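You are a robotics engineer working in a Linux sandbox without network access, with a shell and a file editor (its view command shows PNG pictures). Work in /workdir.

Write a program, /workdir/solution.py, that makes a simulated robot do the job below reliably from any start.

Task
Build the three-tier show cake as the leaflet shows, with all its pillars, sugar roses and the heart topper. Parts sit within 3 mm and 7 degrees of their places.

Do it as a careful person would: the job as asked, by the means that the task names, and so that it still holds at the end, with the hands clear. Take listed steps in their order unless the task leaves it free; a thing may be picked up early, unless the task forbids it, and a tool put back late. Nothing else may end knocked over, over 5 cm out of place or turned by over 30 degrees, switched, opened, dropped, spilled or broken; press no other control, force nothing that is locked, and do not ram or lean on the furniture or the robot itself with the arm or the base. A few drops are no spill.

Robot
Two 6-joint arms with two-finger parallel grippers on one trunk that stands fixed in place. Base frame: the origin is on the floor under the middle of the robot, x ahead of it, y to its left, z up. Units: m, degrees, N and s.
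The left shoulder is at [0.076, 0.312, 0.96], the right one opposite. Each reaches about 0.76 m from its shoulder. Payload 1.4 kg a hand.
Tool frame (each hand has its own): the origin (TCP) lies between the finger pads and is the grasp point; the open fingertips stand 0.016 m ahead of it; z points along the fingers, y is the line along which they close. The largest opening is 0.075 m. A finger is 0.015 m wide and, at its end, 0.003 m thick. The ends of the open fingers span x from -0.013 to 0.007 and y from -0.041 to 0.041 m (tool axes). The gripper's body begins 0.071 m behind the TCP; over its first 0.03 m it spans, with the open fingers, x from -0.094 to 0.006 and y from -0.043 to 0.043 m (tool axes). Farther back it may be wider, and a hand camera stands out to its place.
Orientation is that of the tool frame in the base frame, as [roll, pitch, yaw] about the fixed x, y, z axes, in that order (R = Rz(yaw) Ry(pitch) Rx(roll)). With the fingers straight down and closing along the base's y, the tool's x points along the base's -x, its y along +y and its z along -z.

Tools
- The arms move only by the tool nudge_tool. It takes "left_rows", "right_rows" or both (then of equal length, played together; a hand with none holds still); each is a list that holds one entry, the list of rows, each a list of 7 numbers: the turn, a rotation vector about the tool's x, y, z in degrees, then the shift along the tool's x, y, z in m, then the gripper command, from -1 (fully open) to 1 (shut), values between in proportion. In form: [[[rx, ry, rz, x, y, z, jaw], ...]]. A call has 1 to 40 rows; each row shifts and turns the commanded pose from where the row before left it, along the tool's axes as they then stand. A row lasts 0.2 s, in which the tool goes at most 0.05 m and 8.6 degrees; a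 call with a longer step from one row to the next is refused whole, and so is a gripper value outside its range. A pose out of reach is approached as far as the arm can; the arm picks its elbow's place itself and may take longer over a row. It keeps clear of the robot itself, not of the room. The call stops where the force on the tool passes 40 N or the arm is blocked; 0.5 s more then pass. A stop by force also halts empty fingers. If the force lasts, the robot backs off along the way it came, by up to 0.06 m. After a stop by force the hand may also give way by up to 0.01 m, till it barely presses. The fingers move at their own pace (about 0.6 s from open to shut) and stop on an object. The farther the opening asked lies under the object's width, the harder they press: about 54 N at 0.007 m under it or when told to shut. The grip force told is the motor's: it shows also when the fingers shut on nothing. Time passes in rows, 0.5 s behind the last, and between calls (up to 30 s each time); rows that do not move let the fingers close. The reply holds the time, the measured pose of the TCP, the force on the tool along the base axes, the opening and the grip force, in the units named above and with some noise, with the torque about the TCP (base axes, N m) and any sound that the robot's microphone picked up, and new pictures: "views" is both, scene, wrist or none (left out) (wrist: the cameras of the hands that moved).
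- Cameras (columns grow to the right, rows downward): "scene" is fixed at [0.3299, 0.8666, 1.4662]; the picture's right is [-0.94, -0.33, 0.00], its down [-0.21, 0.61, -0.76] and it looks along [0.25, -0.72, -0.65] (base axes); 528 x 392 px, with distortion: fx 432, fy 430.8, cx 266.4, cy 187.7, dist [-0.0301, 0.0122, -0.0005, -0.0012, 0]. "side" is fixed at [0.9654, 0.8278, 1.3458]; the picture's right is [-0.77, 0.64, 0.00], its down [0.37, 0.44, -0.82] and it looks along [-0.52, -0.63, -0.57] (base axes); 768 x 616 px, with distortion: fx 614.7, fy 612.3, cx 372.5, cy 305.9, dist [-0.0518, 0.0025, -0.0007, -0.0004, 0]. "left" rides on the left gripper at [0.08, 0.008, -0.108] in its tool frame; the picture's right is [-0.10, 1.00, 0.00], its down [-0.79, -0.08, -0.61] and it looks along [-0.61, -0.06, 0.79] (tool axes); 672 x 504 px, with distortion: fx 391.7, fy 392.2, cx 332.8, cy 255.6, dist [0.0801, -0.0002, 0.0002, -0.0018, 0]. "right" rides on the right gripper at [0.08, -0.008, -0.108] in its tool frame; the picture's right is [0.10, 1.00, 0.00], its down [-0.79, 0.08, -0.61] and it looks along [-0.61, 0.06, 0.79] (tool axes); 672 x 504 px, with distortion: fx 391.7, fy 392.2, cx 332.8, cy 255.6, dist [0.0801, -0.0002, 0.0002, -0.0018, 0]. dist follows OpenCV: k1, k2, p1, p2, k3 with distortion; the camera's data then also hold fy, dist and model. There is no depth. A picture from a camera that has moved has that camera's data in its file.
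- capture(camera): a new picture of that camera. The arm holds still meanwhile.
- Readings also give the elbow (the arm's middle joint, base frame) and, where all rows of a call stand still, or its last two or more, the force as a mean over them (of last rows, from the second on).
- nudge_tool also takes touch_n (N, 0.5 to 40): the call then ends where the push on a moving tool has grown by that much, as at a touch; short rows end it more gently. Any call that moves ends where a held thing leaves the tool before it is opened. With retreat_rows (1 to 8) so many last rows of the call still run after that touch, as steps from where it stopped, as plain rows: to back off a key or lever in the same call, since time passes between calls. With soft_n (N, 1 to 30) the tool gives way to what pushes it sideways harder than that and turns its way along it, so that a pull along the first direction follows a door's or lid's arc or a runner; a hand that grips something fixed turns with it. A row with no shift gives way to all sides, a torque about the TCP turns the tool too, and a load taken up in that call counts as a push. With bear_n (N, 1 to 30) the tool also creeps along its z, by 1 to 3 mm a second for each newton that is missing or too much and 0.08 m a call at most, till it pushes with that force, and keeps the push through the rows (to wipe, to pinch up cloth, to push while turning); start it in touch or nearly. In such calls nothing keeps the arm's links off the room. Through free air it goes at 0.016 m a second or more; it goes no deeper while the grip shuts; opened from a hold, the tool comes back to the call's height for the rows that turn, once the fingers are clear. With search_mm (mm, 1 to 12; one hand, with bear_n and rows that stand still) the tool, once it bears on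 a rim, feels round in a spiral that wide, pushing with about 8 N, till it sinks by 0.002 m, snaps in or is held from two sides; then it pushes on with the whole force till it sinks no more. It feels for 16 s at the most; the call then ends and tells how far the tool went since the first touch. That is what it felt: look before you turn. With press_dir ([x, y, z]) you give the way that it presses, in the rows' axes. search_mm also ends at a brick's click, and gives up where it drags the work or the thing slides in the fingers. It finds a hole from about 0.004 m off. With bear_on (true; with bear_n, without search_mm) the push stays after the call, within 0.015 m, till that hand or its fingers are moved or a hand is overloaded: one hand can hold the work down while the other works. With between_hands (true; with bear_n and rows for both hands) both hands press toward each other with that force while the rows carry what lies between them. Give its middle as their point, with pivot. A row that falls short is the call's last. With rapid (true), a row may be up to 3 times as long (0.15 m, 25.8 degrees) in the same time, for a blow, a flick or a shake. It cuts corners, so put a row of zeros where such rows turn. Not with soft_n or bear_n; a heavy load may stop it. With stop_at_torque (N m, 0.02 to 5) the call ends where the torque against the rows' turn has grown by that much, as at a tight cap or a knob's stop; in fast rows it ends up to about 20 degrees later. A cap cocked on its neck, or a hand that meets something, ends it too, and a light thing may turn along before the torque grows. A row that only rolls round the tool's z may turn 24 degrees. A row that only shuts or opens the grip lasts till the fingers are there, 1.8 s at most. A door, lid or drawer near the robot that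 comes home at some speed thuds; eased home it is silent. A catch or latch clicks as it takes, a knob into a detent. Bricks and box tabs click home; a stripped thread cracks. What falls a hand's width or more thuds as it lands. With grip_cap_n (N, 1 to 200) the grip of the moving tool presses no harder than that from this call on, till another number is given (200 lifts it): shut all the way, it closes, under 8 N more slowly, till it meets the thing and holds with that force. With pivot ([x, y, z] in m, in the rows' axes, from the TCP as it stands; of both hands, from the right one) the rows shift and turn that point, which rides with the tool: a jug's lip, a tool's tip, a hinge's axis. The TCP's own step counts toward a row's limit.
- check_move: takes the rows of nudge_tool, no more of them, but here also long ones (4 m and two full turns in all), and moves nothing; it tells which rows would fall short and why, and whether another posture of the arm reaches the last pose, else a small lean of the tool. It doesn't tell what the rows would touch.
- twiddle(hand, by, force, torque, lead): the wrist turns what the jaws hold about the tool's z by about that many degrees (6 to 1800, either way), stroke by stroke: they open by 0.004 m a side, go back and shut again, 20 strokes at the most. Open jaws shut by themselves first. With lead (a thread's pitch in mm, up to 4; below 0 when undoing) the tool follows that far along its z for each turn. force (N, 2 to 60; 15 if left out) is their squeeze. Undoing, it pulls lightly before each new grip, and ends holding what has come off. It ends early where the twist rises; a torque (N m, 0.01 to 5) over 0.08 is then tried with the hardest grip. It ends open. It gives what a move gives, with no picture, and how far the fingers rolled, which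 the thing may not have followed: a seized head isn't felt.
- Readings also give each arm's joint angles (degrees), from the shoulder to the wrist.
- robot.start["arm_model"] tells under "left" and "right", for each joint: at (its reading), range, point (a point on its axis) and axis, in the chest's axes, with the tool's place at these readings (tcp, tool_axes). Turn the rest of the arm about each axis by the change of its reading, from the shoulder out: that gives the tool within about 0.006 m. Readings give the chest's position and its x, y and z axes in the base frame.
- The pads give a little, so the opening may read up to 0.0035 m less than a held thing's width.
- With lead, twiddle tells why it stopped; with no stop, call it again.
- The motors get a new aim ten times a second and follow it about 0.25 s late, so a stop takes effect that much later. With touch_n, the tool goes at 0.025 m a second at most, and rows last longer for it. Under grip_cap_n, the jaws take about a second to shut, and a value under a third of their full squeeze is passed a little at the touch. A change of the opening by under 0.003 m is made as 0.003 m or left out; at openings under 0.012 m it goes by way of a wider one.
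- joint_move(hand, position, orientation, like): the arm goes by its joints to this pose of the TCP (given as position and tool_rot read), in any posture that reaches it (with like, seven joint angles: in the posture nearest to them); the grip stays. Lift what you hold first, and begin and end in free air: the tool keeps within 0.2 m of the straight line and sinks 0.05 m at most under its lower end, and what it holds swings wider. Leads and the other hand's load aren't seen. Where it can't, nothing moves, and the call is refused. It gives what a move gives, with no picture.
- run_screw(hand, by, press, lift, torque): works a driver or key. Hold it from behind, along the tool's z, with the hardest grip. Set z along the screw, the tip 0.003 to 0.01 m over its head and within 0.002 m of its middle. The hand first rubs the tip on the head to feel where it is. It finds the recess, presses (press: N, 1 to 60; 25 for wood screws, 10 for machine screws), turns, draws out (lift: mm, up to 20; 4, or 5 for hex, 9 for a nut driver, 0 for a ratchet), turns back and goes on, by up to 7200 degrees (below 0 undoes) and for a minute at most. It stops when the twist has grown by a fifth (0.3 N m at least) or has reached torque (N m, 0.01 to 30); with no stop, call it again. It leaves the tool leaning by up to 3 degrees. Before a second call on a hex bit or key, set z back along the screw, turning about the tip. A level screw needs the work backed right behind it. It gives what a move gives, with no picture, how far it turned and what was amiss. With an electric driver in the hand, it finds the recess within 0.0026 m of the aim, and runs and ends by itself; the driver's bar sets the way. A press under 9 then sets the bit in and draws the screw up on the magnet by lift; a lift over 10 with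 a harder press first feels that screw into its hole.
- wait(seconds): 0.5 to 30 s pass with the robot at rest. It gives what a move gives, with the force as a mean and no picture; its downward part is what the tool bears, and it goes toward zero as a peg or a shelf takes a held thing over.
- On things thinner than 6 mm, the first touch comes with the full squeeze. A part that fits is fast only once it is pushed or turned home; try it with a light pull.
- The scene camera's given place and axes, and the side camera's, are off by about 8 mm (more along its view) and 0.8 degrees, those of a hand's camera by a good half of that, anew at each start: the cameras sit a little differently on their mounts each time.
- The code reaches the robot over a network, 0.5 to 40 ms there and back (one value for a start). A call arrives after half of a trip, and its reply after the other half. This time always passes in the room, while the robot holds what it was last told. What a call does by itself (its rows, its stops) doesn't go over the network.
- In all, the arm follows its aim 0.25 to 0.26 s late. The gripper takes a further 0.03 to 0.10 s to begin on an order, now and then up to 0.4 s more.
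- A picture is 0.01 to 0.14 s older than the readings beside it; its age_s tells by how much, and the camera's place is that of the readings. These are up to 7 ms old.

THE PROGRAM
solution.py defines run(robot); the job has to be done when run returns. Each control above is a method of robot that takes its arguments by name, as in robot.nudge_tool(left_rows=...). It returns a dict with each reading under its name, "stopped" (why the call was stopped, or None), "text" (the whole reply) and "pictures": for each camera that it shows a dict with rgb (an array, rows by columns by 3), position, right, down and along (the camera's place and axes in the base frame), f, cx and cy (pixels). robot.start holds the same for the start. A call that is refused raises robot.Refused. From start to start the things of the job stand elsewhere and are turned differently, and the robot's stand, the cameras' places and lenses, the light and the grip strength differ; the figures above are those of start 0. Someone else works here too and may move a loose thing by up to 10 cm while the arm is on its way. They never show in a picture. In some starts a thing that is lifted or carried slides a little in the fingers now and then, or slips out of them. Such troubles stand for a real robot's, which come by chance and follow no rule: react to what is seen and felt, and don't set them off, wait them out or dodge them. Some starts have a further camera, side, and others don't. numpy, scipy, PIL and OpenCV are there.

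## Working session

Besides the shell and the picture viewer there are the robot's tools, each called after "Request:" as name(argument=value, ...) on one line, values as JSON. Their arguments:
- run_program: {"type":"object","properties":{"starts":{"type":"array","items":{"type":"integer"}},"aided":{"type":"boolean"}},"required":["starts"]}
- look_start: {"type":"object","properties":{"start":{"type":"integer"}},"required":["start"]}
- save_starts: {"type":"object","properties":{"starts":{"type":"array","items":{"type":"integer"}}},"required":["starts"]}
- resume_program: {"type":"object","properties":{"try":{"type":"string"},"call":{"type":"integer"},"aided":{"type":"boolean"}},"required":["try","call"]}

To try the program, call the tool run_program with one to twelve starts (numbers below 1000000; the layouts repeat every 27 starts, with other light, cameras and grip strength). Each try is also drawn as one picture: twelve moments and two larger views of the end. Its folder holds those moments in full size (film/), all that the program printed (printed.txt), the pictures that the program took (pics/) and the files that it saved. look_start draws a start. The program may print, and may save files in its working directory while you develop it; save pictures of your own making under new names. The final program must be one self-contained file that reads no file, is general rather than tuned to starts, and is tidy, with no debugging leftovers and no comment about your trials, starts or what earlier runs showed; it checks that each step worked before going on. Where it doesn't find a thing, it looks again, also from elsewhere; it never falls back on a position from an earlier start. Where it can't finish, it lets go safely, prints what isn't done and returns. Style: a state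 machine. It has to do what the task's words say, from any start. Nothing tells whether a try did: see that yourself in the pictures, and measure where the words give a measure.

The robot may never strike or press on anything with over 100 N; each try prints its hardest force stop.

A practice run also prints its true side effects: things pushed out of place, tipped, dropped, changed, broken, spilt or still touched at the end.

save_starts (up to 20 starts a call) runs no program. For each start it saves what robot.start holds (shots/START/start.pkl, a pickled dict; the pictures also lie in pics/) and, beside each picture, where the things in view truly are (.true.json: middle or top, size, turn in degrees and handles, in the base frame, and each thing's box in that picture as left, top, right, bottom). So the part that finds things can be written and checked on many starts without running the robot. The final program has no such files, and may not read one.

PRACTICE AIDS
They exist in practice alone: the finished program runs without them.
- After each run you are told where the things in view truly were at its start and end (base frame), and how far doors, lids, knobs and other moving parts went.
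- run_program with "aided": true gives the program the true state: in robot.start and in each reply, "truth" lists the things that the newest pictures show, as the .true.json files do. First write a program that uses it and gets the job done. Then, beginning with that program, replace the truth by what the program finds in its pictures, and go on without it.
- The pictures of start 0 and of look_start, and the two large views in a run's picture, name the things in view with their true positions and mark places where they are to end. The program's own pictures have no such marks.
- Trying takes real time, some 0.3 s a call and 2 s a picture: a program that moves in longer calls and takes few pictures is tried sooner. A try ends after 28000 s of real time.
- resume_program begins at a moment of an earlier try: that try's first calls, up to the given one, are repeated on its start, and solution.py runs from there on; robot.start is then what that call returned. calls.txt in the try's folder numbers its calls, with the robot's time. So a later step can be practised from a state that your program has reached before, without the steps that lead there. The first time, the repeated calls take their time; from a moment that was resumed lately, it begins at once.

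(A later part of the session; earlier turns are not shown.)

```bash
cd /workdir && cat src/80_bench.py && ls runs/023* | head -30
```

```text
# ---------------------------------------------------------------- the bench

class Bench:
    """The things on the table as far as the pictures have shown them, and the hands that look at them."""
    GOOD, FAIR = 0.7, 0.52
    STANDING = [spread((shift, shift, 0), (0, 0, angle)) for shift, angle in ((0.4, 0.3), (5, 4), (50, 10))]
    UNKNOWN = [spread((130, 130, 0), (0, 0, 10))]
    HELD = [spread((0.3, 0.1, 0.3), (0.5, 0.8, 0.4)), spread((3, 0.5, 3), (4, 7, 2)), spread((8, 1, 8), (8, 20, 6))]
    SURVEY = [(0.55, 0.1), (0.55, -0.08), (0.53, 0.36), (0.53, -0.33), (0.66, 0.33), (0.66, -0.33), (0.45, 0.2), (0.45, -0.2)]
    FARTHEST, EASY_REACH = 0.655, 0.63
    UNSEEN = fixture(((400, 800), (-600, 600), (0, TABLE / MM + 110)))

    def __init__(self, robot):
        self.belief = belief = Belief()
        self.hands = [Hand(robot, belief, side) for side in ('left', 'right')]
        self.large = Body(belief, 'large tier', None, offset(z=TABLE), ON_TABLE, large_shape())
        self.racks = pillars, flowers = Rack(belief, 'pillar rack', BIG_HOLE), Rack(belief, 'flower rack', SMALL_HOLE)
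        self.medium = Tier(belief, 'medium tier', MEDIUM_SIZE, 3.0, LONG_PILLAR_SPOTS, SHORT_PILLAR_SPOTS)
        self.small = Tier(belief, 'small tier', SMALL_SIZE, 1.6, SHORT_PILLAR_SPOTS, [])
        self.risers = [self.medium.riser, self.small.riser]
        loose = [Pillar(belief, *kind) for kind in [('long pillar', LONG_PILLAR), ('short pillar', SHORT_PILLAR)] * 3]
        loose += [Heart(belief, kind) if kind == 'heart' else Rose(belief, kind)
                  for kind in ('red', 'pink', 'pink', 'yellow', 'heart', 'pink')]
        for part, seat in zip(loose, pillars.seats + flowers.seats):
            part.rest_on(seat, 0.0)
            part.homes = seat.parent.seats
        self.parts = loose + [self.medium, self.small]
        self.latest, self.out_of_bounds = {}, []
        self.missing = [self.large, *self.racks, self.medium, self.small]
        for hand in self.hands:
            fingers = hand.solids()[:2]
            Sight(Picture(robot.start['pictures'][hand.side]), hand.camera, fingers).fit(fingers)

    @property
    def things(self):
        return [self.large, *self.racks, *self.parts]

    @property
    def solids(self):
        return [solid for solid in self.things + self.risers if not any(map(solid.rides_on, self.missing))]

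    def lose(self, thing):
        if thing not in self.missing:
            self.missing.append(thing)

    def write_off(self, part):
        if part.seat:
            part.seat.part = None
        self.parts.remove(part)

    def take(self, part, hand, grip, hold):
        part.ride_in(hand, grip, hold)
        for rack in self.racks:
            rack.show_empty_holes()

    def set_down(self, part, hand, seat):
        hand.load = None
        part.rest_on(seat, yaw_of(inverse(seat.pose) @ part.pose))
        for rack in self.racks:
            rack.show_empty_holes()

    def pose_shown(self, part, hand):
        """Where the hand's latest picture shows a part that may stand proud of its seat; None if it doesn't show there."""
        start = self.belief.snapshot()
        part.loosen(spread((0, 0, 2.5), (1, 1, 0)))
        share, pose = self.latest[hand].fit([part]) or 0.0, part.pose
        self.belief.restore(start)
        return pose if share > self.FAIR else None

    def other(self, hand):
        return self.hands[hand is self.hands[0]]

    def obstacles(self, *but):
        return ROOM + self.out_of_bounds + [solid for solid in self.things + self.risers if solid not in but]

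    def reach_any(self, hand, goals):
        """Takes an arm to the first of some postures that it has a way to; the other arm makes way if it has to."""
        other = self.other(hand)
        for goal in goals:
            route = plan_route(hand, goal, self.obstacles(hand.load) + other.solids())
            if route is None and not other.load and length(other.angles - other.home) > 0.1 and goal is not hand.home:
                return self.reach_any(other, [other.home]) and self.reach_any(hand, goals)
            if route is not None:
                hand.follow(route)
                return True
        return False

    def travel(self, hand, goal):
        if not self.reach_any(hand, [goal]):
            raise Trouble(f'the {hand.side} arm finds no clear way')

    def overlook(self, hand, pose):
        """Takes the hand to where it is over a pose, and above the loose things wherever they may stand."""
        poses = moved(pose, np.outer(np.arange(20, 150, 10) * MM, UP))
        clear = np.isfinite(strain(hand, poses, hand.opening, self.obstacles(hand.load) + [self.UNSEEN]))
        return self.reach_any(hand, hand.solve(poses)[clear][:1])

    def view(self, hand, targets, elevations, distance, keep_clear=(), blockers=(), other_eye=None):
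        """Takes the hand's camera to where it sees the targets; tells whether it got to such a place."""
        busy = self.other(hand).solids() if self.other(hand).load else []
        hand.opening = OPEN
        return self.reach_any(hand, plan_views(hand, targets, elevations, distance, self.obstacles() + busy + list(keep_clear),
                                               self.solids + list(blockers), other_eye))

    def way_nearer(self):
        """The shortest clear shift that brings the cake within easy reach, or the one that comes closest."""
        x, y = combinations(range(-120, 1, 5), range(-60, 61, 10)) * MM
        shifts, rim = np.c_[x, y, 0 * x], np.c_[ring_of(BOARD_RADIUS, range(0, 360, 10)), np.full(36, 34 * MM)]
        paths = apply(self.large.pose, rim) + shifts[:, None, None] * np.linspace(0, 1, 6)[:, None, None]
        room = np.min([hull.distance(apply(inverse(solid.pose), paths)).min(2)
                       for solid in (*self.racks, self.medium, self.small) for hull in solid.shape.hulls], 0)
        clear = room.min(1) >= min(room[0, 0] - MM, 8 * MM)
        excess = np.maximum(self.large.pose[0, 3] + x - self.EASY_REACH, 0)
        return shifts[np.argmin(np.where(clear, length(shifts) + 5 * excess, np.inf))]

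    def sight(self, hand):
        picture = hand.picture()
        self.latest[hand] = Sight(picture, hand.camera, self.solids + hand.solids()[:3] + self.other(hand).solids())
        return self.latest[hand]

    def track(self, sight, thing, doubts, enough=GOOD, toll=0.09):
        """Fits a thing with all that it carries, giving it more and more play.

        Tells whether it was made out, or None if the picture doesn't show its place.
        """
        family = [thing] + [part for part in self.parts if part.rides_on(thing) and part is not thing]
        start = best = self.belief.snapshot()
        best_share = self.FAIR
        for rung, doubt in enumerate(doubts):
            self.belief.restore(start)
            thing.loosen(doubt)
            if doubt[5] > 8 * DEG and thing in (self.large, self.medium, self.small):
                sight.fit([thing], round_only=True)
                self.find_turn(sight, family)
            share = sight.fit(family)
            if (share or 0.0) - toll * rung > best_share:
                best, best_share = self.belief.snapshot(), share - toll * rung
            if share is None or share > enough:
                break
        self.belief.restore(best)
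        return None if share is None and rung == 0 else best is not start

    def track_held(self, sight, part):
        return self.track(sight, part, self.HELD, 0.66, 0.12)

    def find_turn(self, sight, family, toll=0.0):
        """Turns a cake about its axis to where its holes, its pegs and the parts on it fit best; tells by how much."""
        cake, start, turns = family[0], family[0].value, np.arange(-60, 60, 2.5)
        support = []
        for degrees in turns:
            cake.value = start @ frame(about_z(degrees))
            support.append(sight.support(family))
        best = turns[np.argmax(np.array(support) - 0.002 * np.abs(turns) - toll * (turns != 0))]
        cake.value = start @ frame(about_z(best))
        return best

    def survey(self, spots):
        """While a thing is missing, the arms keep above all that may stand on the table."""
        for hand in self.hands:
            if clearance(hand, hand.angles, hand.gap, [self.UNSEEN])[0] < 0.5 and not self.overlook(hand, hand.tool.pose):
                self.reach_any(hand, [hand.home])
        self.out_of_bounds = [self.UNSEEN]
        try:
            self.scan(list(spots))
        finally:
            self.out_of_bounds = []

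    def scan(self, spots):
        """Looks down at places on the table, and again at what was only glimpsed, until nothing is missing."""
        for _ in range(len(spots) + 6):
            if not self.missing or not spots:
                return
            x, y = spots.pop(0)
            hand = self.hands[int(y < 0)]
            hand = self.other(hand) if hand.load else hand
            if not self.view(hand, np.array([[x, y, TABLE + 0.03]]), (55, 45, 65), 0.4):
                continue
            sight = self.sight(hand)
            for thing in self.things:
                if not thing.parent and thing not in self.missing and self.in_view(sight, thing) > 0.5:
                    self.track(sight, thing, self.STANDING)
            for thing in list(self.missing):
                glimpse = self.discover(sight, thing, (x, y))
                if glimpse is not None and all(length(glimpse - spot) > 0.06 for spot in [(x, y), *spots]):
                    spots.append(glimpse)

    @staticmethod
    def in_view(sight, thing):
        """Which share of a thing's outline lies in the picture and clear of the arms."""
        points = sight.outline(thing, 7.0).points
        arms = [solid for solid in sight.solids if solid.halo]
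        return np.mean(sight.picture.holds(sight.pixels(points)) & ~hidden(sight.eye, points, arms))

    def discover(self, sight, thing, spot):
        """Searches a picture for a missing thing; tells its place if too little of it shows to be sure."""
        start = self.belief.snapshot()
        thing.attach(None, frame(thing.value[:3, :3], (*spot, thing.value[2, 3])), ON_TABLE)
        family = [solid for solid in self.things if solid.rides_on(thing)]
        sight.solids += family
        glimpse = thing.pose[:2, 3] if self.track(sight, thing, self.UNKNOWN) else None
        if (glimpse is not None and self.in_view(sight, thing) > 0.55
                and np.mean([sight.shares.get(body, 0) > self.FAIR for body in family]) > 0.7):
            self.missing.remove(thing)
            return None
        del sight.solids[-len(family):]
        self.belief.restore(start)
        return glimpse
runs/023_start297:
calls.txt
film
film.png
log.txt
ov
pics
printed.txt
rec.pkl
snap
solution.py

runs/023_start298:
calls.txt
film
film.png
log.txt
ov
pics
printed.txt
rec.pkl
snap
solution.py

runs/023_start299:
calls.txt
film
film.png
log.txt
ov
```

```bash
cd /workdir && cat src/90_build.py
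```

```text
# ---------------------------------------------------------------- the job

class Builder:
    """The state machine: each state does one step, checks it and names the next state."""
    MOST_TROUBLES, PATIENCE = 7, 60
    PROBES = [(0, 0, 0)] * 2 + [(*spot, 0) for spot in ring_of(2.2 * MM, (90, 270, 0, 180))]

    def __init__(self, robot):
        self.robot, self.bench = robot, Bench(robot)
        bench = self.bench
        steps = (('red rose', bench.large, [CENTRE], LARGE_HEIGHT),
                 ('pink rose', bench.large, ROSE_SPOTS, LARGE_HEIGHT),
                 ('long pillar', bench.large, LONG_PILLAR_SPOTS, LARGE_HEIGHT),
                 ('medium tier', bench.large, [CENTRE], LARGE_HEIGHT + LONG_PILLAR),
                 ('yellow rose', bench.medium, [CENTRE], MEDIUM_HEIGHT),
                 ('short pillar', bench.medium, SHORT_PILLAR_SPOTS, MEDIUM_HEIGHT),
                 ('small tier', bench.medium, [CENTRE], MEDIUM_HEIGHT + SHORT_PILLAR),
                 ('heart', bench.small, [CENTRE], SMALL_HEIGHT))
        self.seats = [Seat(name, support, spot, height) for name, support, spots, height in steps for spot in spots]
        self.undone = list(self.seats)
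        self.plan = self.post = None
        self.misses = self.troubles = self.states_spent = 0
        self.among_parts = False

    def run(self):
        state = self.survey
        while state and self.troubles < 2 * self.MOST_TROUBLES:
            self.states_spent += 1
            try:
                if self.states_spent % self.PATIENCE == 0:
                    raise Trouble('the step makes no headway')
                state = state()
            except (Trouble, self.robot.Refused) as trouble:
                print(trouble)
                self.troubles += 1
                state = self.recover
        print('not done: ' + ', '.join(seat.name for seat in self.undone) if self.undone else 'the cake is built')

    @property
    def hand(self):
        return self.plan.hand

    @property
    def watcher(self):
        return self.bench.other(self.plan.hand)

    @property
    def part(self):
        return self.plan.part

    @property
    def holding(self):
        return any(hand.load for hand in self.bench.hands)

    @property
    def watching(self):
        """Whether the other hand stands at a post that suits the plan."""
        return bool(self.post) and length(self.watcher.angles - self.post[0]) < 0.05 and alike(self.plan.rest(), self.post[1])

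    @property
    def eyes(self):
        return [self.watcher, self.hand] if self.watching else [self.hand]

    def look(self, thing, *hands):
        """Fits what a thing stands on, and the held part, to a picture of each hand; tells whether the thing has moved."""
        bench, base, expected, found = self.bench, thing.base, thing.pose, []
        for hand in hands:
            sight = bench.sight(hand)
            found.append(bench.track(sight, base, bench.STANDING))
            if self.holding:
                bench.track_held(sight, self.part)
        if False in found and True not in found:
            bench.lose(base)
            raise Trouble(f'the {base.name} is not where it was')
        return not alike(expected, thing.pose)

    def turn_corrected(self):
        """From the side, a held tier's near peg can be taken for a far one: tries it at every turn."""
        return (isinstance(self.part, Tier) and self.watching
                and self.bench.find_turn(self.bench.latest[self.watcher], [self.part], toll=12.0))

    def watch(self):
        """The other hand's camera takes up a view of the seat from the side."""
        hand, part, plan = self.hand, self.part, self.plan
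        seated = plan.carried(0.0) if hand.load else plan.rest() @ plan.hold
        poses = [moved(seated, (part.peg + part.hover) * UP), seated, part.approach(seated)]
        if not hand.load:
            poses += [part.pose @ plan.grip, part.approach(part.pose @ plan.grip)]
        future = [hand.solids(hand.posture(pose)) for pose in poses]
        heights, elevations, distance = part.side_view
        targets = np.concatenate([apply(plan.rest(part.peg + height * MM), part.peg_tips) for height in heights])
        posted = self.bench.view(self.watcher, targets, elevations, distance, sum(future, []), future[0],
                                 (poses[0] @ hand.camera.value)[:3, 3])
        self.post = (self.watcher.angles, plan.rest()) if posted else None

    def back_off(self):
        """The open hand leaves a part the way that it came."""
        hand, grasp = self.hand, self.hand.tool.pose
        self.among_parts = False
        for share in self.part.stages:
            hand.slide(blend(grasp, self.part.approach(grasp), share))

    # ------------------------------------------------------------ states: getting ready

    def survey(self):
        bench = self.bench
        if bench.missing:
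            bench.survey([thing.pose[:2, 3] for thing in bench.missing if self.plan] + bench.SURVEY)
        if bench.missing:
            raise Trouble('not found: ' + ', '.join(thing.name for thing in bench.missing))
        return self.carry if self.holding else self.choose

    def choose(self):
        bench = self.bench
        if not self.undone or self.troubles >= self.MOST_TROUBLES:
            return self.finish
        seat = self.undone[0]
        parts = [seat.part] if seat.part else [part for part in bench.parts if part.name == seat.name and part.seat in part.homes]
        if not parts:
            return self.finish
        plans = [plan_transfer(bench.hands, part, seat, bench.obstacles(part)) for part in parts]
        self.plan = min(plans, key=lambda plan: plan.cost)
        if not np.isfinite(self.plan.cost):
            raise Trouble(f'no hand can bring the {seat.name} to its place')
        unsure = self.part is bench.small and not alike(self.part.pose, self.part.sure_pose)
        return self.find_pegs if unsure and self.part.seat in self.part.homes else self.post_watcher

    def find_pegs(self):
        """The small tier's turn shows only in its pegs, from nearly level with the table."""
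        bench, tier = self.bench, self.part
        hand = bench.hands[int(tier.pose[1, 3] < 0)]
        if bench.view(hand, tier.pose[None, :3, 3], (35, 45, 25), 0.25, [bench.UNSEEN]):
            self.look(tier, hand)
        ring = apply(tier.pose, np.c_[ring_of(length(np.array(tier.peg_spots[0])), range(0, 360, 20)), np.full(18, -7 * MM)])
        if not bench.view(hand, ring, (4, 2, 6, 9), 0.19):
            raise Trouble('there is no view of the pegs')
        if not bench.track(bench.sight(hand), tier, [spread((2, 2, 0), (0, 0, 30))]):
            bench.lose(tier)
            raise Trouble('the small tier is not where it was')
        tier.sure_pose = tier.pose
        return self.choose

    def post_watcher(self):
        """The other hand goes to its post now, unless the part stands on its side of the table."""
        self.post = None
        if self.watcher.chain.points[0, 1] * self.part.pose[1, 3] > 0.02:
            return self.reach
        self.watch()
        return self.choose if self.watching and self.look(self.plan.seat, self.watcher) else self.reach

    # ------------------------------------------------------------ states: moving a part

    def reach(self):
        hand, part = self.hand, self.part
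        hand.opening = part.opening
        if self.bench.overlook(hand, part.approach(part.pose @ self.plan.grip)) and self.look(part, hand):
            return self.choose
        self.bench.travel(hand, hand.posture(part.approach(part.pose @ self.plan.grip)))
        return self.choose if self.look(part, hand) else self.grasp

    def grasp(self):
        hand, part, plan = self.hand, self.part, self.plan
        for share in (0.0, *part.stages):
            grasp, tolerance = part.pose @ plan.grip, 1.2 * MM if share else 2.5 * MM
            hand.settle(blend(part.approach(grasp), grasp, share), tolerance, tolerance, rounds=4)
            self.among_parts = True
            if share and self.look(part, hand):
                raise Trouble(f'the {part.name} has moved')
        hand.settle(part.pose @ plan.grip, 1.2 * MM, rounds=3)
        hand.grip(0.0, part.squeeze)
        if not part.fills(hand.gap):
            raise Trouble(f'the fingers missed the {part.name}')
        self.bench.take(part, hand, plan.grip, plan.hold)
        return self.lift

    def lift(self):
        hand, part = self.hand, self.part
        hand.burden = part.weight
        start = moved(hand.tool.pose, (self.plan.origin.pose - part.pose)[2, 3] * UP)
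        hand.slide(moved(start, 0.5 * part.peg * UP), 8 * MM)
        hand.settle(moved(start, part.lift * UP), 4 * MM, 5 * MM, 8 * MM, rounds=3)
        if not (part.fills(hand.gap) and self.bench.track_held(self.bench.sight(hand), part)):
            raise Trouble(f'the {part.name} is not to be seen in the hand')
        self.misses = 0
        return self.carry

    def carry(self):
        hand, part, plan = self.hand, self.part, self.plan
        plan.adapt(self.bench.obstacles(part))
        self.bench.travel(hand, hand.posture(plan.carried(part.lift)))
        if not self.watching:
            self.watch()
        return self.align

    def align(self):
        hand, part, plan = self.hand, self.part, self.plan
        height = part.peg + part.hover
        for attempt in range(7):
            if self.look(plan.seat, *self.eyes) or self.turn_corrected():
                return self.carry
            miss = plan.miss(part.pose, height)
            allowed = part.tolerance * max(1, attempt / 3)
            if length(miss[:, :2]).max() < allowed and abs(miss[:, 2].min()) < 3 * allowed:
                return self.insert
            hand.settle(plan.carried(height), 0.7 * allowed, 1.5 * allowed, rounds=4)
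        raise Trouble(f'the {part.name} does not come to rest over its place')

    def insert(self):
        hand, part, plan = self.hand, self.part, self.plan
        probe = self.PROBES[self.misses]
        hand.settle(moved(plan.carried(part.peg + part.hover / 2), probe), 0.6 * part.tolerance, part.hover / 3, rounds=4)
        for height, aside in ((part.peg - 6 * MM, probe), (part.peg / 3, plan.centring()), (-1.5 * MM, plan.centring())):
            for _ in range(3):
                hand.slide(moved(plan.carried(height), aside), 4 * MM)
                above = plan.miss(part.pose, height)[:, 2].min()
                if above < 2.5 * MM:
                    break
            if above > 3.5 * MM:
                return self.aim_again
        self.look(plan.seat, self.eyes[0])
        above = plan.miss(part.pose)[:, 2]
        if above.min() > 5 * MM or above.max() > part.peg - MM:
            return self.aim_again
        far = plan.seat.parent is self.bench.large and self.bench.large.pose[0, 3] > self.bench.FARTHEST
        return self.pull if far and not isinstance(part, Tier) else self.release

    def aim_again(self):
        """The peg stands on something: see where, then lift it off."""
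        hand, part, plan = self.hand, self.part, self.plan
        self.misses += 1
        if self.misses == len(self.PROBES):
            raise Trouble(f'the {part.name} does not go in')
        part.loosen(spread((1.5, 0.5, 1.5), (2, 3, 1)))
        hand.tool.loosen(hand.SLACK)
        self.look(plan.seat, *self.eyes)
        hand.slide(moved(hand.tool.pose, -plan.miss(part.pose, part.peg + part.hover)[:, 2].min() * UP), 4 * MM)
        return self.align

    def pull(self):
        """The cake stands too far off for its upper parts: draw it nearer by the part that has just gone in."""
        bench, hand, plan = self.bench, self.hand, self.plan
        shift = bench.way_nearer()
        bench.travel(self.watcher, self.watcher.home)
        start = plan.carried(-1.5 * MM)
        for share in np.linspace(0, 1, int(length(shift) / (25 * MM)) + 2)[1:]:
            before = self.part.pose
            hand.slide(moved(start, share * shift), 4 * MM)
            bench.large.value = moved(bench.large.value, (self.part.pose - before)[:3, 3] * (1, 1, 0))
            bench.large.loosen(bench.STANDING[1])
            self.look(plan.seat, hand)
            start = moved(start, -plan.miss(self.part.pose)[0, 2] * UP)
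        hand.slide(plan.carried(-1.5 * MM), 4 * MM)
        self.watch()
        return self.release

    def release(self):
        hand, part, plan = self.hand, self.part, self.plan
        grasp, hand.burden = hand.tool.pose, 0.0
        if part.weight:
            sinking = (grasp - plan.rest() @ inverse(part.value))[2, 3] - plan.miss(part.pose)[:, 2].min()
            grasp = moved(grasp, -sinking * UP)
            hand.slide(grasp, 4 * MM)
        hand.grip(part.opening)
        self.bench.set_down(part, hand, plan.seat)
        hand.settle(grasp, 1 * MM, 1.5 * MM, rounds=3)
        self.back_off()
        return self.check

    def check(self):
        """Sees whether the part sits on its seat: from where the hands are, else from other places."""
        bench, part, plan = self.bench, self.part, self.plan
        ends, shown = apply(plan.rest(), [(0, 0, 0), (0, 0, part.height)]), None
        for hand, elevations in [(hand, None) for hand in self.eyes] + [(self.watcher, (35, 45, 25)), (self.hand, (15, 25, 35))]:
            if elevations and not bench.view(hand, ends, elevations, part.side_view[2] + 0.04):
                continue
            self.look(part, hand)
            pose = bench.pose_shown(part, hand)
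            if pose is not None and plan.is_met_by(pose):
                if plan.seat in self.undone:
                    self.undone.remove(plan.seat)
                    self.troubles = self.states_spent = 0
                return self.choose
            shown = shown if pose is None else pose
        if shown is None:
            bench.write_off(part)
            raise Trouble(f'the {part.name} is lost')
        part.value = part.value @ inverse(part.pose) @ shown
        raise Trouble(f'the {part.name} does not sit on its place')

    def finish(self):
        for hand in self.bench.hands:
            self.bench.reach_any(hand, [hand.home])

    # ------------------------------------------------------------ states: after a trouble

    def recover(self):
        """A step that fails once is tried again; after that the part goes back, to be taken in another way."""
        for hand in self.bench.hands:
            if hand.astray:
                hand.take_new_aim()
        if self.plan and self.troubles > 1:
            self.plan.shun()
        if self.holding:
            if not self.part.fills(self.hand.gap):
                return self.slipped
            return self.steady if self.troubles < self.MOST_TROUBLES + 3 else self.let_go
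        if self.among_parts:
            self.hand.grip(self.part.opening)
            self.back_off()
            self.bench.lose(self.part.base)
        return self.survey if self.troubles < self.MOST_TROUBLES else self.finish

    def steady(self):
        """Lifts the held part clear and sees anew how it sits in the hand."""
        hand, part, plan = self.hand, self.part, self.plan
        for seat in (plan.origin, plan.seat):
            place = (part.pose - seat.pose)[:3, 3]
            if length(place) < 60 * MM and place[2] < part.lift - 5 * MM:
                hand.slide(moved(hand.tool.pose, (part.lift - place[2]) * UP), 8 * MM)
        part.loosen(self.bench.HELD[1] / 2)
        self.bench.track_held(self.bench.sight(hand), part)
        if self.troubles > 1 and not any(map(plan.origin.rides_on, self.bench.missing)):
            plan.turn_back()
        self.misses = 0
        return self.survey

    def slipped(self):
        """The part has left the fingers; it may have sunk onto the nearer of its two seats."""
        hand, part, plan = self.hand, self.part, self.plan
        if apart(part.pose, plan.origin.pose)[0] < apart(part.pose, plan.seat.pose)[0]:
            plan.turn_back()
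        hand.burden = 0.0
        hand.grip(part.opening)
        self.bench.set_down(part, hand, plan.seat)
        self.back_off()
        return self.check

    def let_go(self):
        """There is no way left to a seat: the part is lowered onto whatever lies below it, and left there."""
        hand = self.hand
        poses = moved(hand.tool.pose, np.outer(np.arange(0, 400, 2) * MM, -UP))
        angles = hand.solve(poses)
        free = (clearance(hand, angles, hand.gap, self.bench.obstacles(self.part)) > 0) & (hand.chain.leeway(angles) > -3)
        hand.slide(poses[max(np.argmin(free) - 1, 0)], 8 * MM)
        hand.burden = 0.0
        hand.grip(OPEN)
        hand.load = None
        self.bench.write_off(self.part)
        self.back_off()
        return self.finish


def run(robot):
    Builder(robot).run()
```

```bash
cd /workdir && head -c 5000 runs/023_start297/log.txt; echo; cat runs/023_start297/printed.txt | head -30; ls runs/023_start297/ov | head -20; ls runs/023_start297/snap | head -20
```

```text
== survey [0s c0] 
      c1 L rows 16 at [463.7, 110.2, 966.8] lead [1.3, -2.1, -1.9] gap 75.0 bias [0.0, 0.0, 0.0]
   pic1 L large tier: ok r0.88 0.88 moved 87.7mm 7.4deg at [610.9, 28.9, 740.0] yaw -6.7  1.5s
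   pic1 L pillar rack: ok 0.87 moved 139.7mm 5.8deg at [537.7, 239.1, 740.0] yaw -5.7  1.2s
   pic1 L flower rack: ok 0.94 moved 287.2mm 2.8deg at [521.6, -185.8, 740.0] yaw -2.8  0.5s
   pic1 L medium tier: FAIL r0.28 0.21 moved 0.0mm 0.0deg at [550.0, 100.0, 776.0] yaw 0.0 [('medium tier', 0.21)] 0.9s
   pic1 L small tier: FAIL r0.19 0.18 moved 0.0mm 0.0deg at [550.0, 100.0, 776.0] yaw 0.0 [('small tier', 0.18)] 0.6s
      c3 R rows 14 at [393.7, -101.0, 997.9] lead [-0.1, 0.9, -1.0] gap 75.0 bias [0.0, 0.0, 0.0]
   pic2 R large tier: ok 0.93 moved 8.0mm 8.1deg at [611.6, 29.5, 740.0] yaw -5.2  0.2s
   pic2 R pillar rack: ok 0.91 moved 318.3mm 4.5deg at [533.1, 237.8, 740.0] yaw -4.5  0.9s
   pic2 R flower rack: ok 0.98 moved 109.5mm 1.6deg at [527.3, -187.0, 740.0] yaw -1.6  0.7s
   pic2 R medium tier: FAIL r0.16 0.16 moved 0.0mm 0.0deg at [550.0, -80.0, 776.0] yaw 0.0 [('medium tier', 0.16)] 1.9s
   pic2 R small tier: ok r0.91 0.91 moved 267.8mm 6.8deg at [471.0, -335.8, 776.0] yaw 6.7  0.6s
      c5 L rows 10 at [446.2, 353.4, 964.8] lead [-0.6, -0.5, 0.3] gap 75.0 bias [0.1, -0.2, 0.1]
   pic3 L large tier: ok 0.85 moved 6.2mm 0.3deg at [611.2, 29.9, 740.0] yaw -4.3  0.2s
   pic3 L pillar rack: ok 0.87 moved 0.4mm 0.2deg at [529.9, 237.0, 740.0] yaw -3.6  0.6s
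   pic3 L medium tier: ok r0.99 0.97 moved 73.5mm 28.1deg at [576.7, 416.9, 776.0] yaw 28.1  4.3s
   pic3 L small tier: FAIL r0.31 0.28 moved 0.0mm 0.0deg at [530.0, 360.0, 776.0] yaw 0.0 [('small tier', 0.28)] 2.2s
      c7 R rows 9 at [451.9, -308.1, 973.6] lead [-1.2, 0.1, -1.5] gap 75.0 bias [-0.2, 0.2, -0.0]
   pic4 R flower rack: ok 0.97 moved 8.4mm 0.9deg at [529.0, -188.1, 740.0] yaw -0.9  0.7s
   pic4 R small tier: ok r0.90 0.91 moved 55.4mm 4.2deg at [475.2, -337.0, 776.0] yaw 4.2  3.0s
      c9 L rows 5 at [499.0, 324.4, 989.8] lead [0.4, -1.7, -1.4] gap 75.0 bias [-0.0, 0.2, -0.1]
   pic5 L medium tier: ok 0.93 moved 1.1mm 0.2deg at [576.7, 416.8, 776.0] yaw 27.9  0.2s
   pic5 L small tier: ok r0.57 0.57 moved 216.5mm 13.6deg at [811.4, 175.1, 776.0] yaw 13.6  3.1s
== choose [42s c10] 
== post_watcher [49s c10] 
      c11 L rows 13 at [531.7, 150.6, 899.8] lead [-0.8, -1.8, -3.3] gap 75.0 bias [-0.1, 0.6, -0.4]
   pic6 L large tier: ok 0.90 moved 2.9mm 0.3deg at [610.5, 29.4, 740.0] yaw -4.5  0.6s
== reach [59s c12] red rose right tilt 47 cost 0.2 seat red rose
      c13 R rows 10 at [450.5, -174.5, 873.9] lead [-1.5, 0.6, 1.7] gap 56.0 bias [-0.2, 0.2, 0.0]
   pic7 R flower rack: ok 0.97 moved 4.4mm 0.3deg at [529.6, -188.0, 740.0] yaw -0.7  0.9s
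      c15 R rows 4 at [449.2, -175.0, 846.6] lead [-0.3, 1.0, -0.7] gap 56.0 bias [-0.3, 0.5, -0.3]
   pic8 R flower rack: ok 0.96 moved 0.8mm 0.1deg at [529.6, -187.9, 740.0] yaw -0.7  1.1s
== grasp [66s c16] 
    settle 0 calls miss [0.3, 1.4, -1.3] 0.3deg
      c17 R rows 4 at [454.2, -169.8, 830.7] lead [1.6, 1.7, 0.8] gap 56.0 bias [-0.3, 0.2, -0.3]
      c18 R rows 3 at [456.7, -169.9, 832.3] lead [0.9, 0.3, -0.2] gap 56.0 bias [-0.3, 0.2, -0.4]
      c19 R rows 3 at [455.6, -170.1, 831.5] lead [0.0, -0.1, -0.9] gap 56.0 bias [-0.3, 0.2, -0.2]
    settle 3 calls miss [-0.1, -0.2, -0.1] 0.2deg
   pic9 R flower rack: ok 0.95 moved 0.1mm 0.0deg at [529.6, -187.9, 740.0] yaw -0.7  0.8s
      c21 R rows 5 at [463.3, -163.4, 803.7] lead [2.7, 0.4, 0.1] gap 56.0 bias [-0.3, 0.2, -0.2]
      c22 R rows 3 at [466.2, -163.1, 805.3] lead [1.9, -0.1, -1.1] gap 56.0 bias [-0.1, 0.1, -0.5]
    settle 2 calls miss [-0.9, -0.4, -1.2] 0.3deg
   pic10 R flower rack: ok 0.95 moved 0.4mm 0.0deg at [529.5, -187.8, 740.0] yaw -0.7  0.7s
      c24 R rows 3 at [465.2, -164.9, 804.0] lead [-0.5, 0.8, -2.7] gap 56.0 bias [-0.1, 0.1, -0.5]
      c25 R rows 3 at [464.8, -162.2, 804.3] lead [0.6, -0.3, -2.5] gap 56.0 bias [-0.1, -0.1, -0.1]
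      c26 R rows 3 at [465.6, -163.2, 803.4] lead [0.7, -0.4, -1.5] gap 56.0 bias [-0.1, -0.1, -0.2]
    settle 3 calls miss [-0.4, -0.2, 0.6] 0.3deg
      c27 R rows 3 at [465.6, -163.0, 803.3] lead [0.7, -0.6, -1.4] gap 34.2 bias [-0.1, -0.1, -0.3]
== lift [76s c27] 
      c28 R rows 5 at [465.5, -163.3, 814.7] lead [3.1, 0.5, 4.5] gap 34.2 bias [-0.1, -0.1, -0.3]
      c29 R rows 6 at [465.8, -162.6, 843.3] lead [2.4, 0.1, 4.5] gap 34.2 bias [-0.1, -0.1, -0.3]
    settle 1 calls miss [-0.1, -0.4, -0.4] 0.1deg
   pic11 R red rose: ok 0.99 moved 0.5mm 0.6deg at [472.5, -158.1, 815.7] yaw -0.8 inhand [15.3, 0.2, 24.4] lean 0.6  0.3s
== carry [80s c30] 
      c31 R rows 14 at [605.8, 26.5, 898.0] lead [0.2, 0.6, -2.0] gap 34.2 bias [-0.1, 0.1, -0.4]
== align [83s c31] 
   pic12 L large tier: ok 0.90 moved 0.4mm 0.0deg at [611.1, 29.6, 740.0] yaw -4.4  0.5s
   pic12 L red rose: ok 0.94 moved 2.5mm 0.5deg at [610.7, 29.8, 868.4] yaw -3.9 inhand [15.5, 0.2, 24.2] lean 0.2  
the small tier is not where it was
the small tier is not where it was
the small tier is not where it was
the small tier is not where it was
the small tier is not where it was
not found: small tier
the small tier is not where it was
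not done: small tier, heart
placed 12/14, 583 calls, 222 pictures, 1301 s
001.jpg
002.jpg
003.jpg
004.jpg
005.jpg
006.jpg
007.jpg
008.jpg
009.jpg
010.jpg
011.jpg
012.jpg
013.jpg
014.jpg
015.jpg
016.jpg
017.jpg
018.jpg
019.jpg
020.jpg
005s.gz
011h.gz
012h.gz
013h.gz
014h.gz
015h.gz
016h.gz
017h.gz
018h.gz
024h.gz
025h.gz
026h.gz
027h.gz
028h.gz
029h.gz
030h.gz
031h.gz
038h.gz
039h.gz
040h.gz
```

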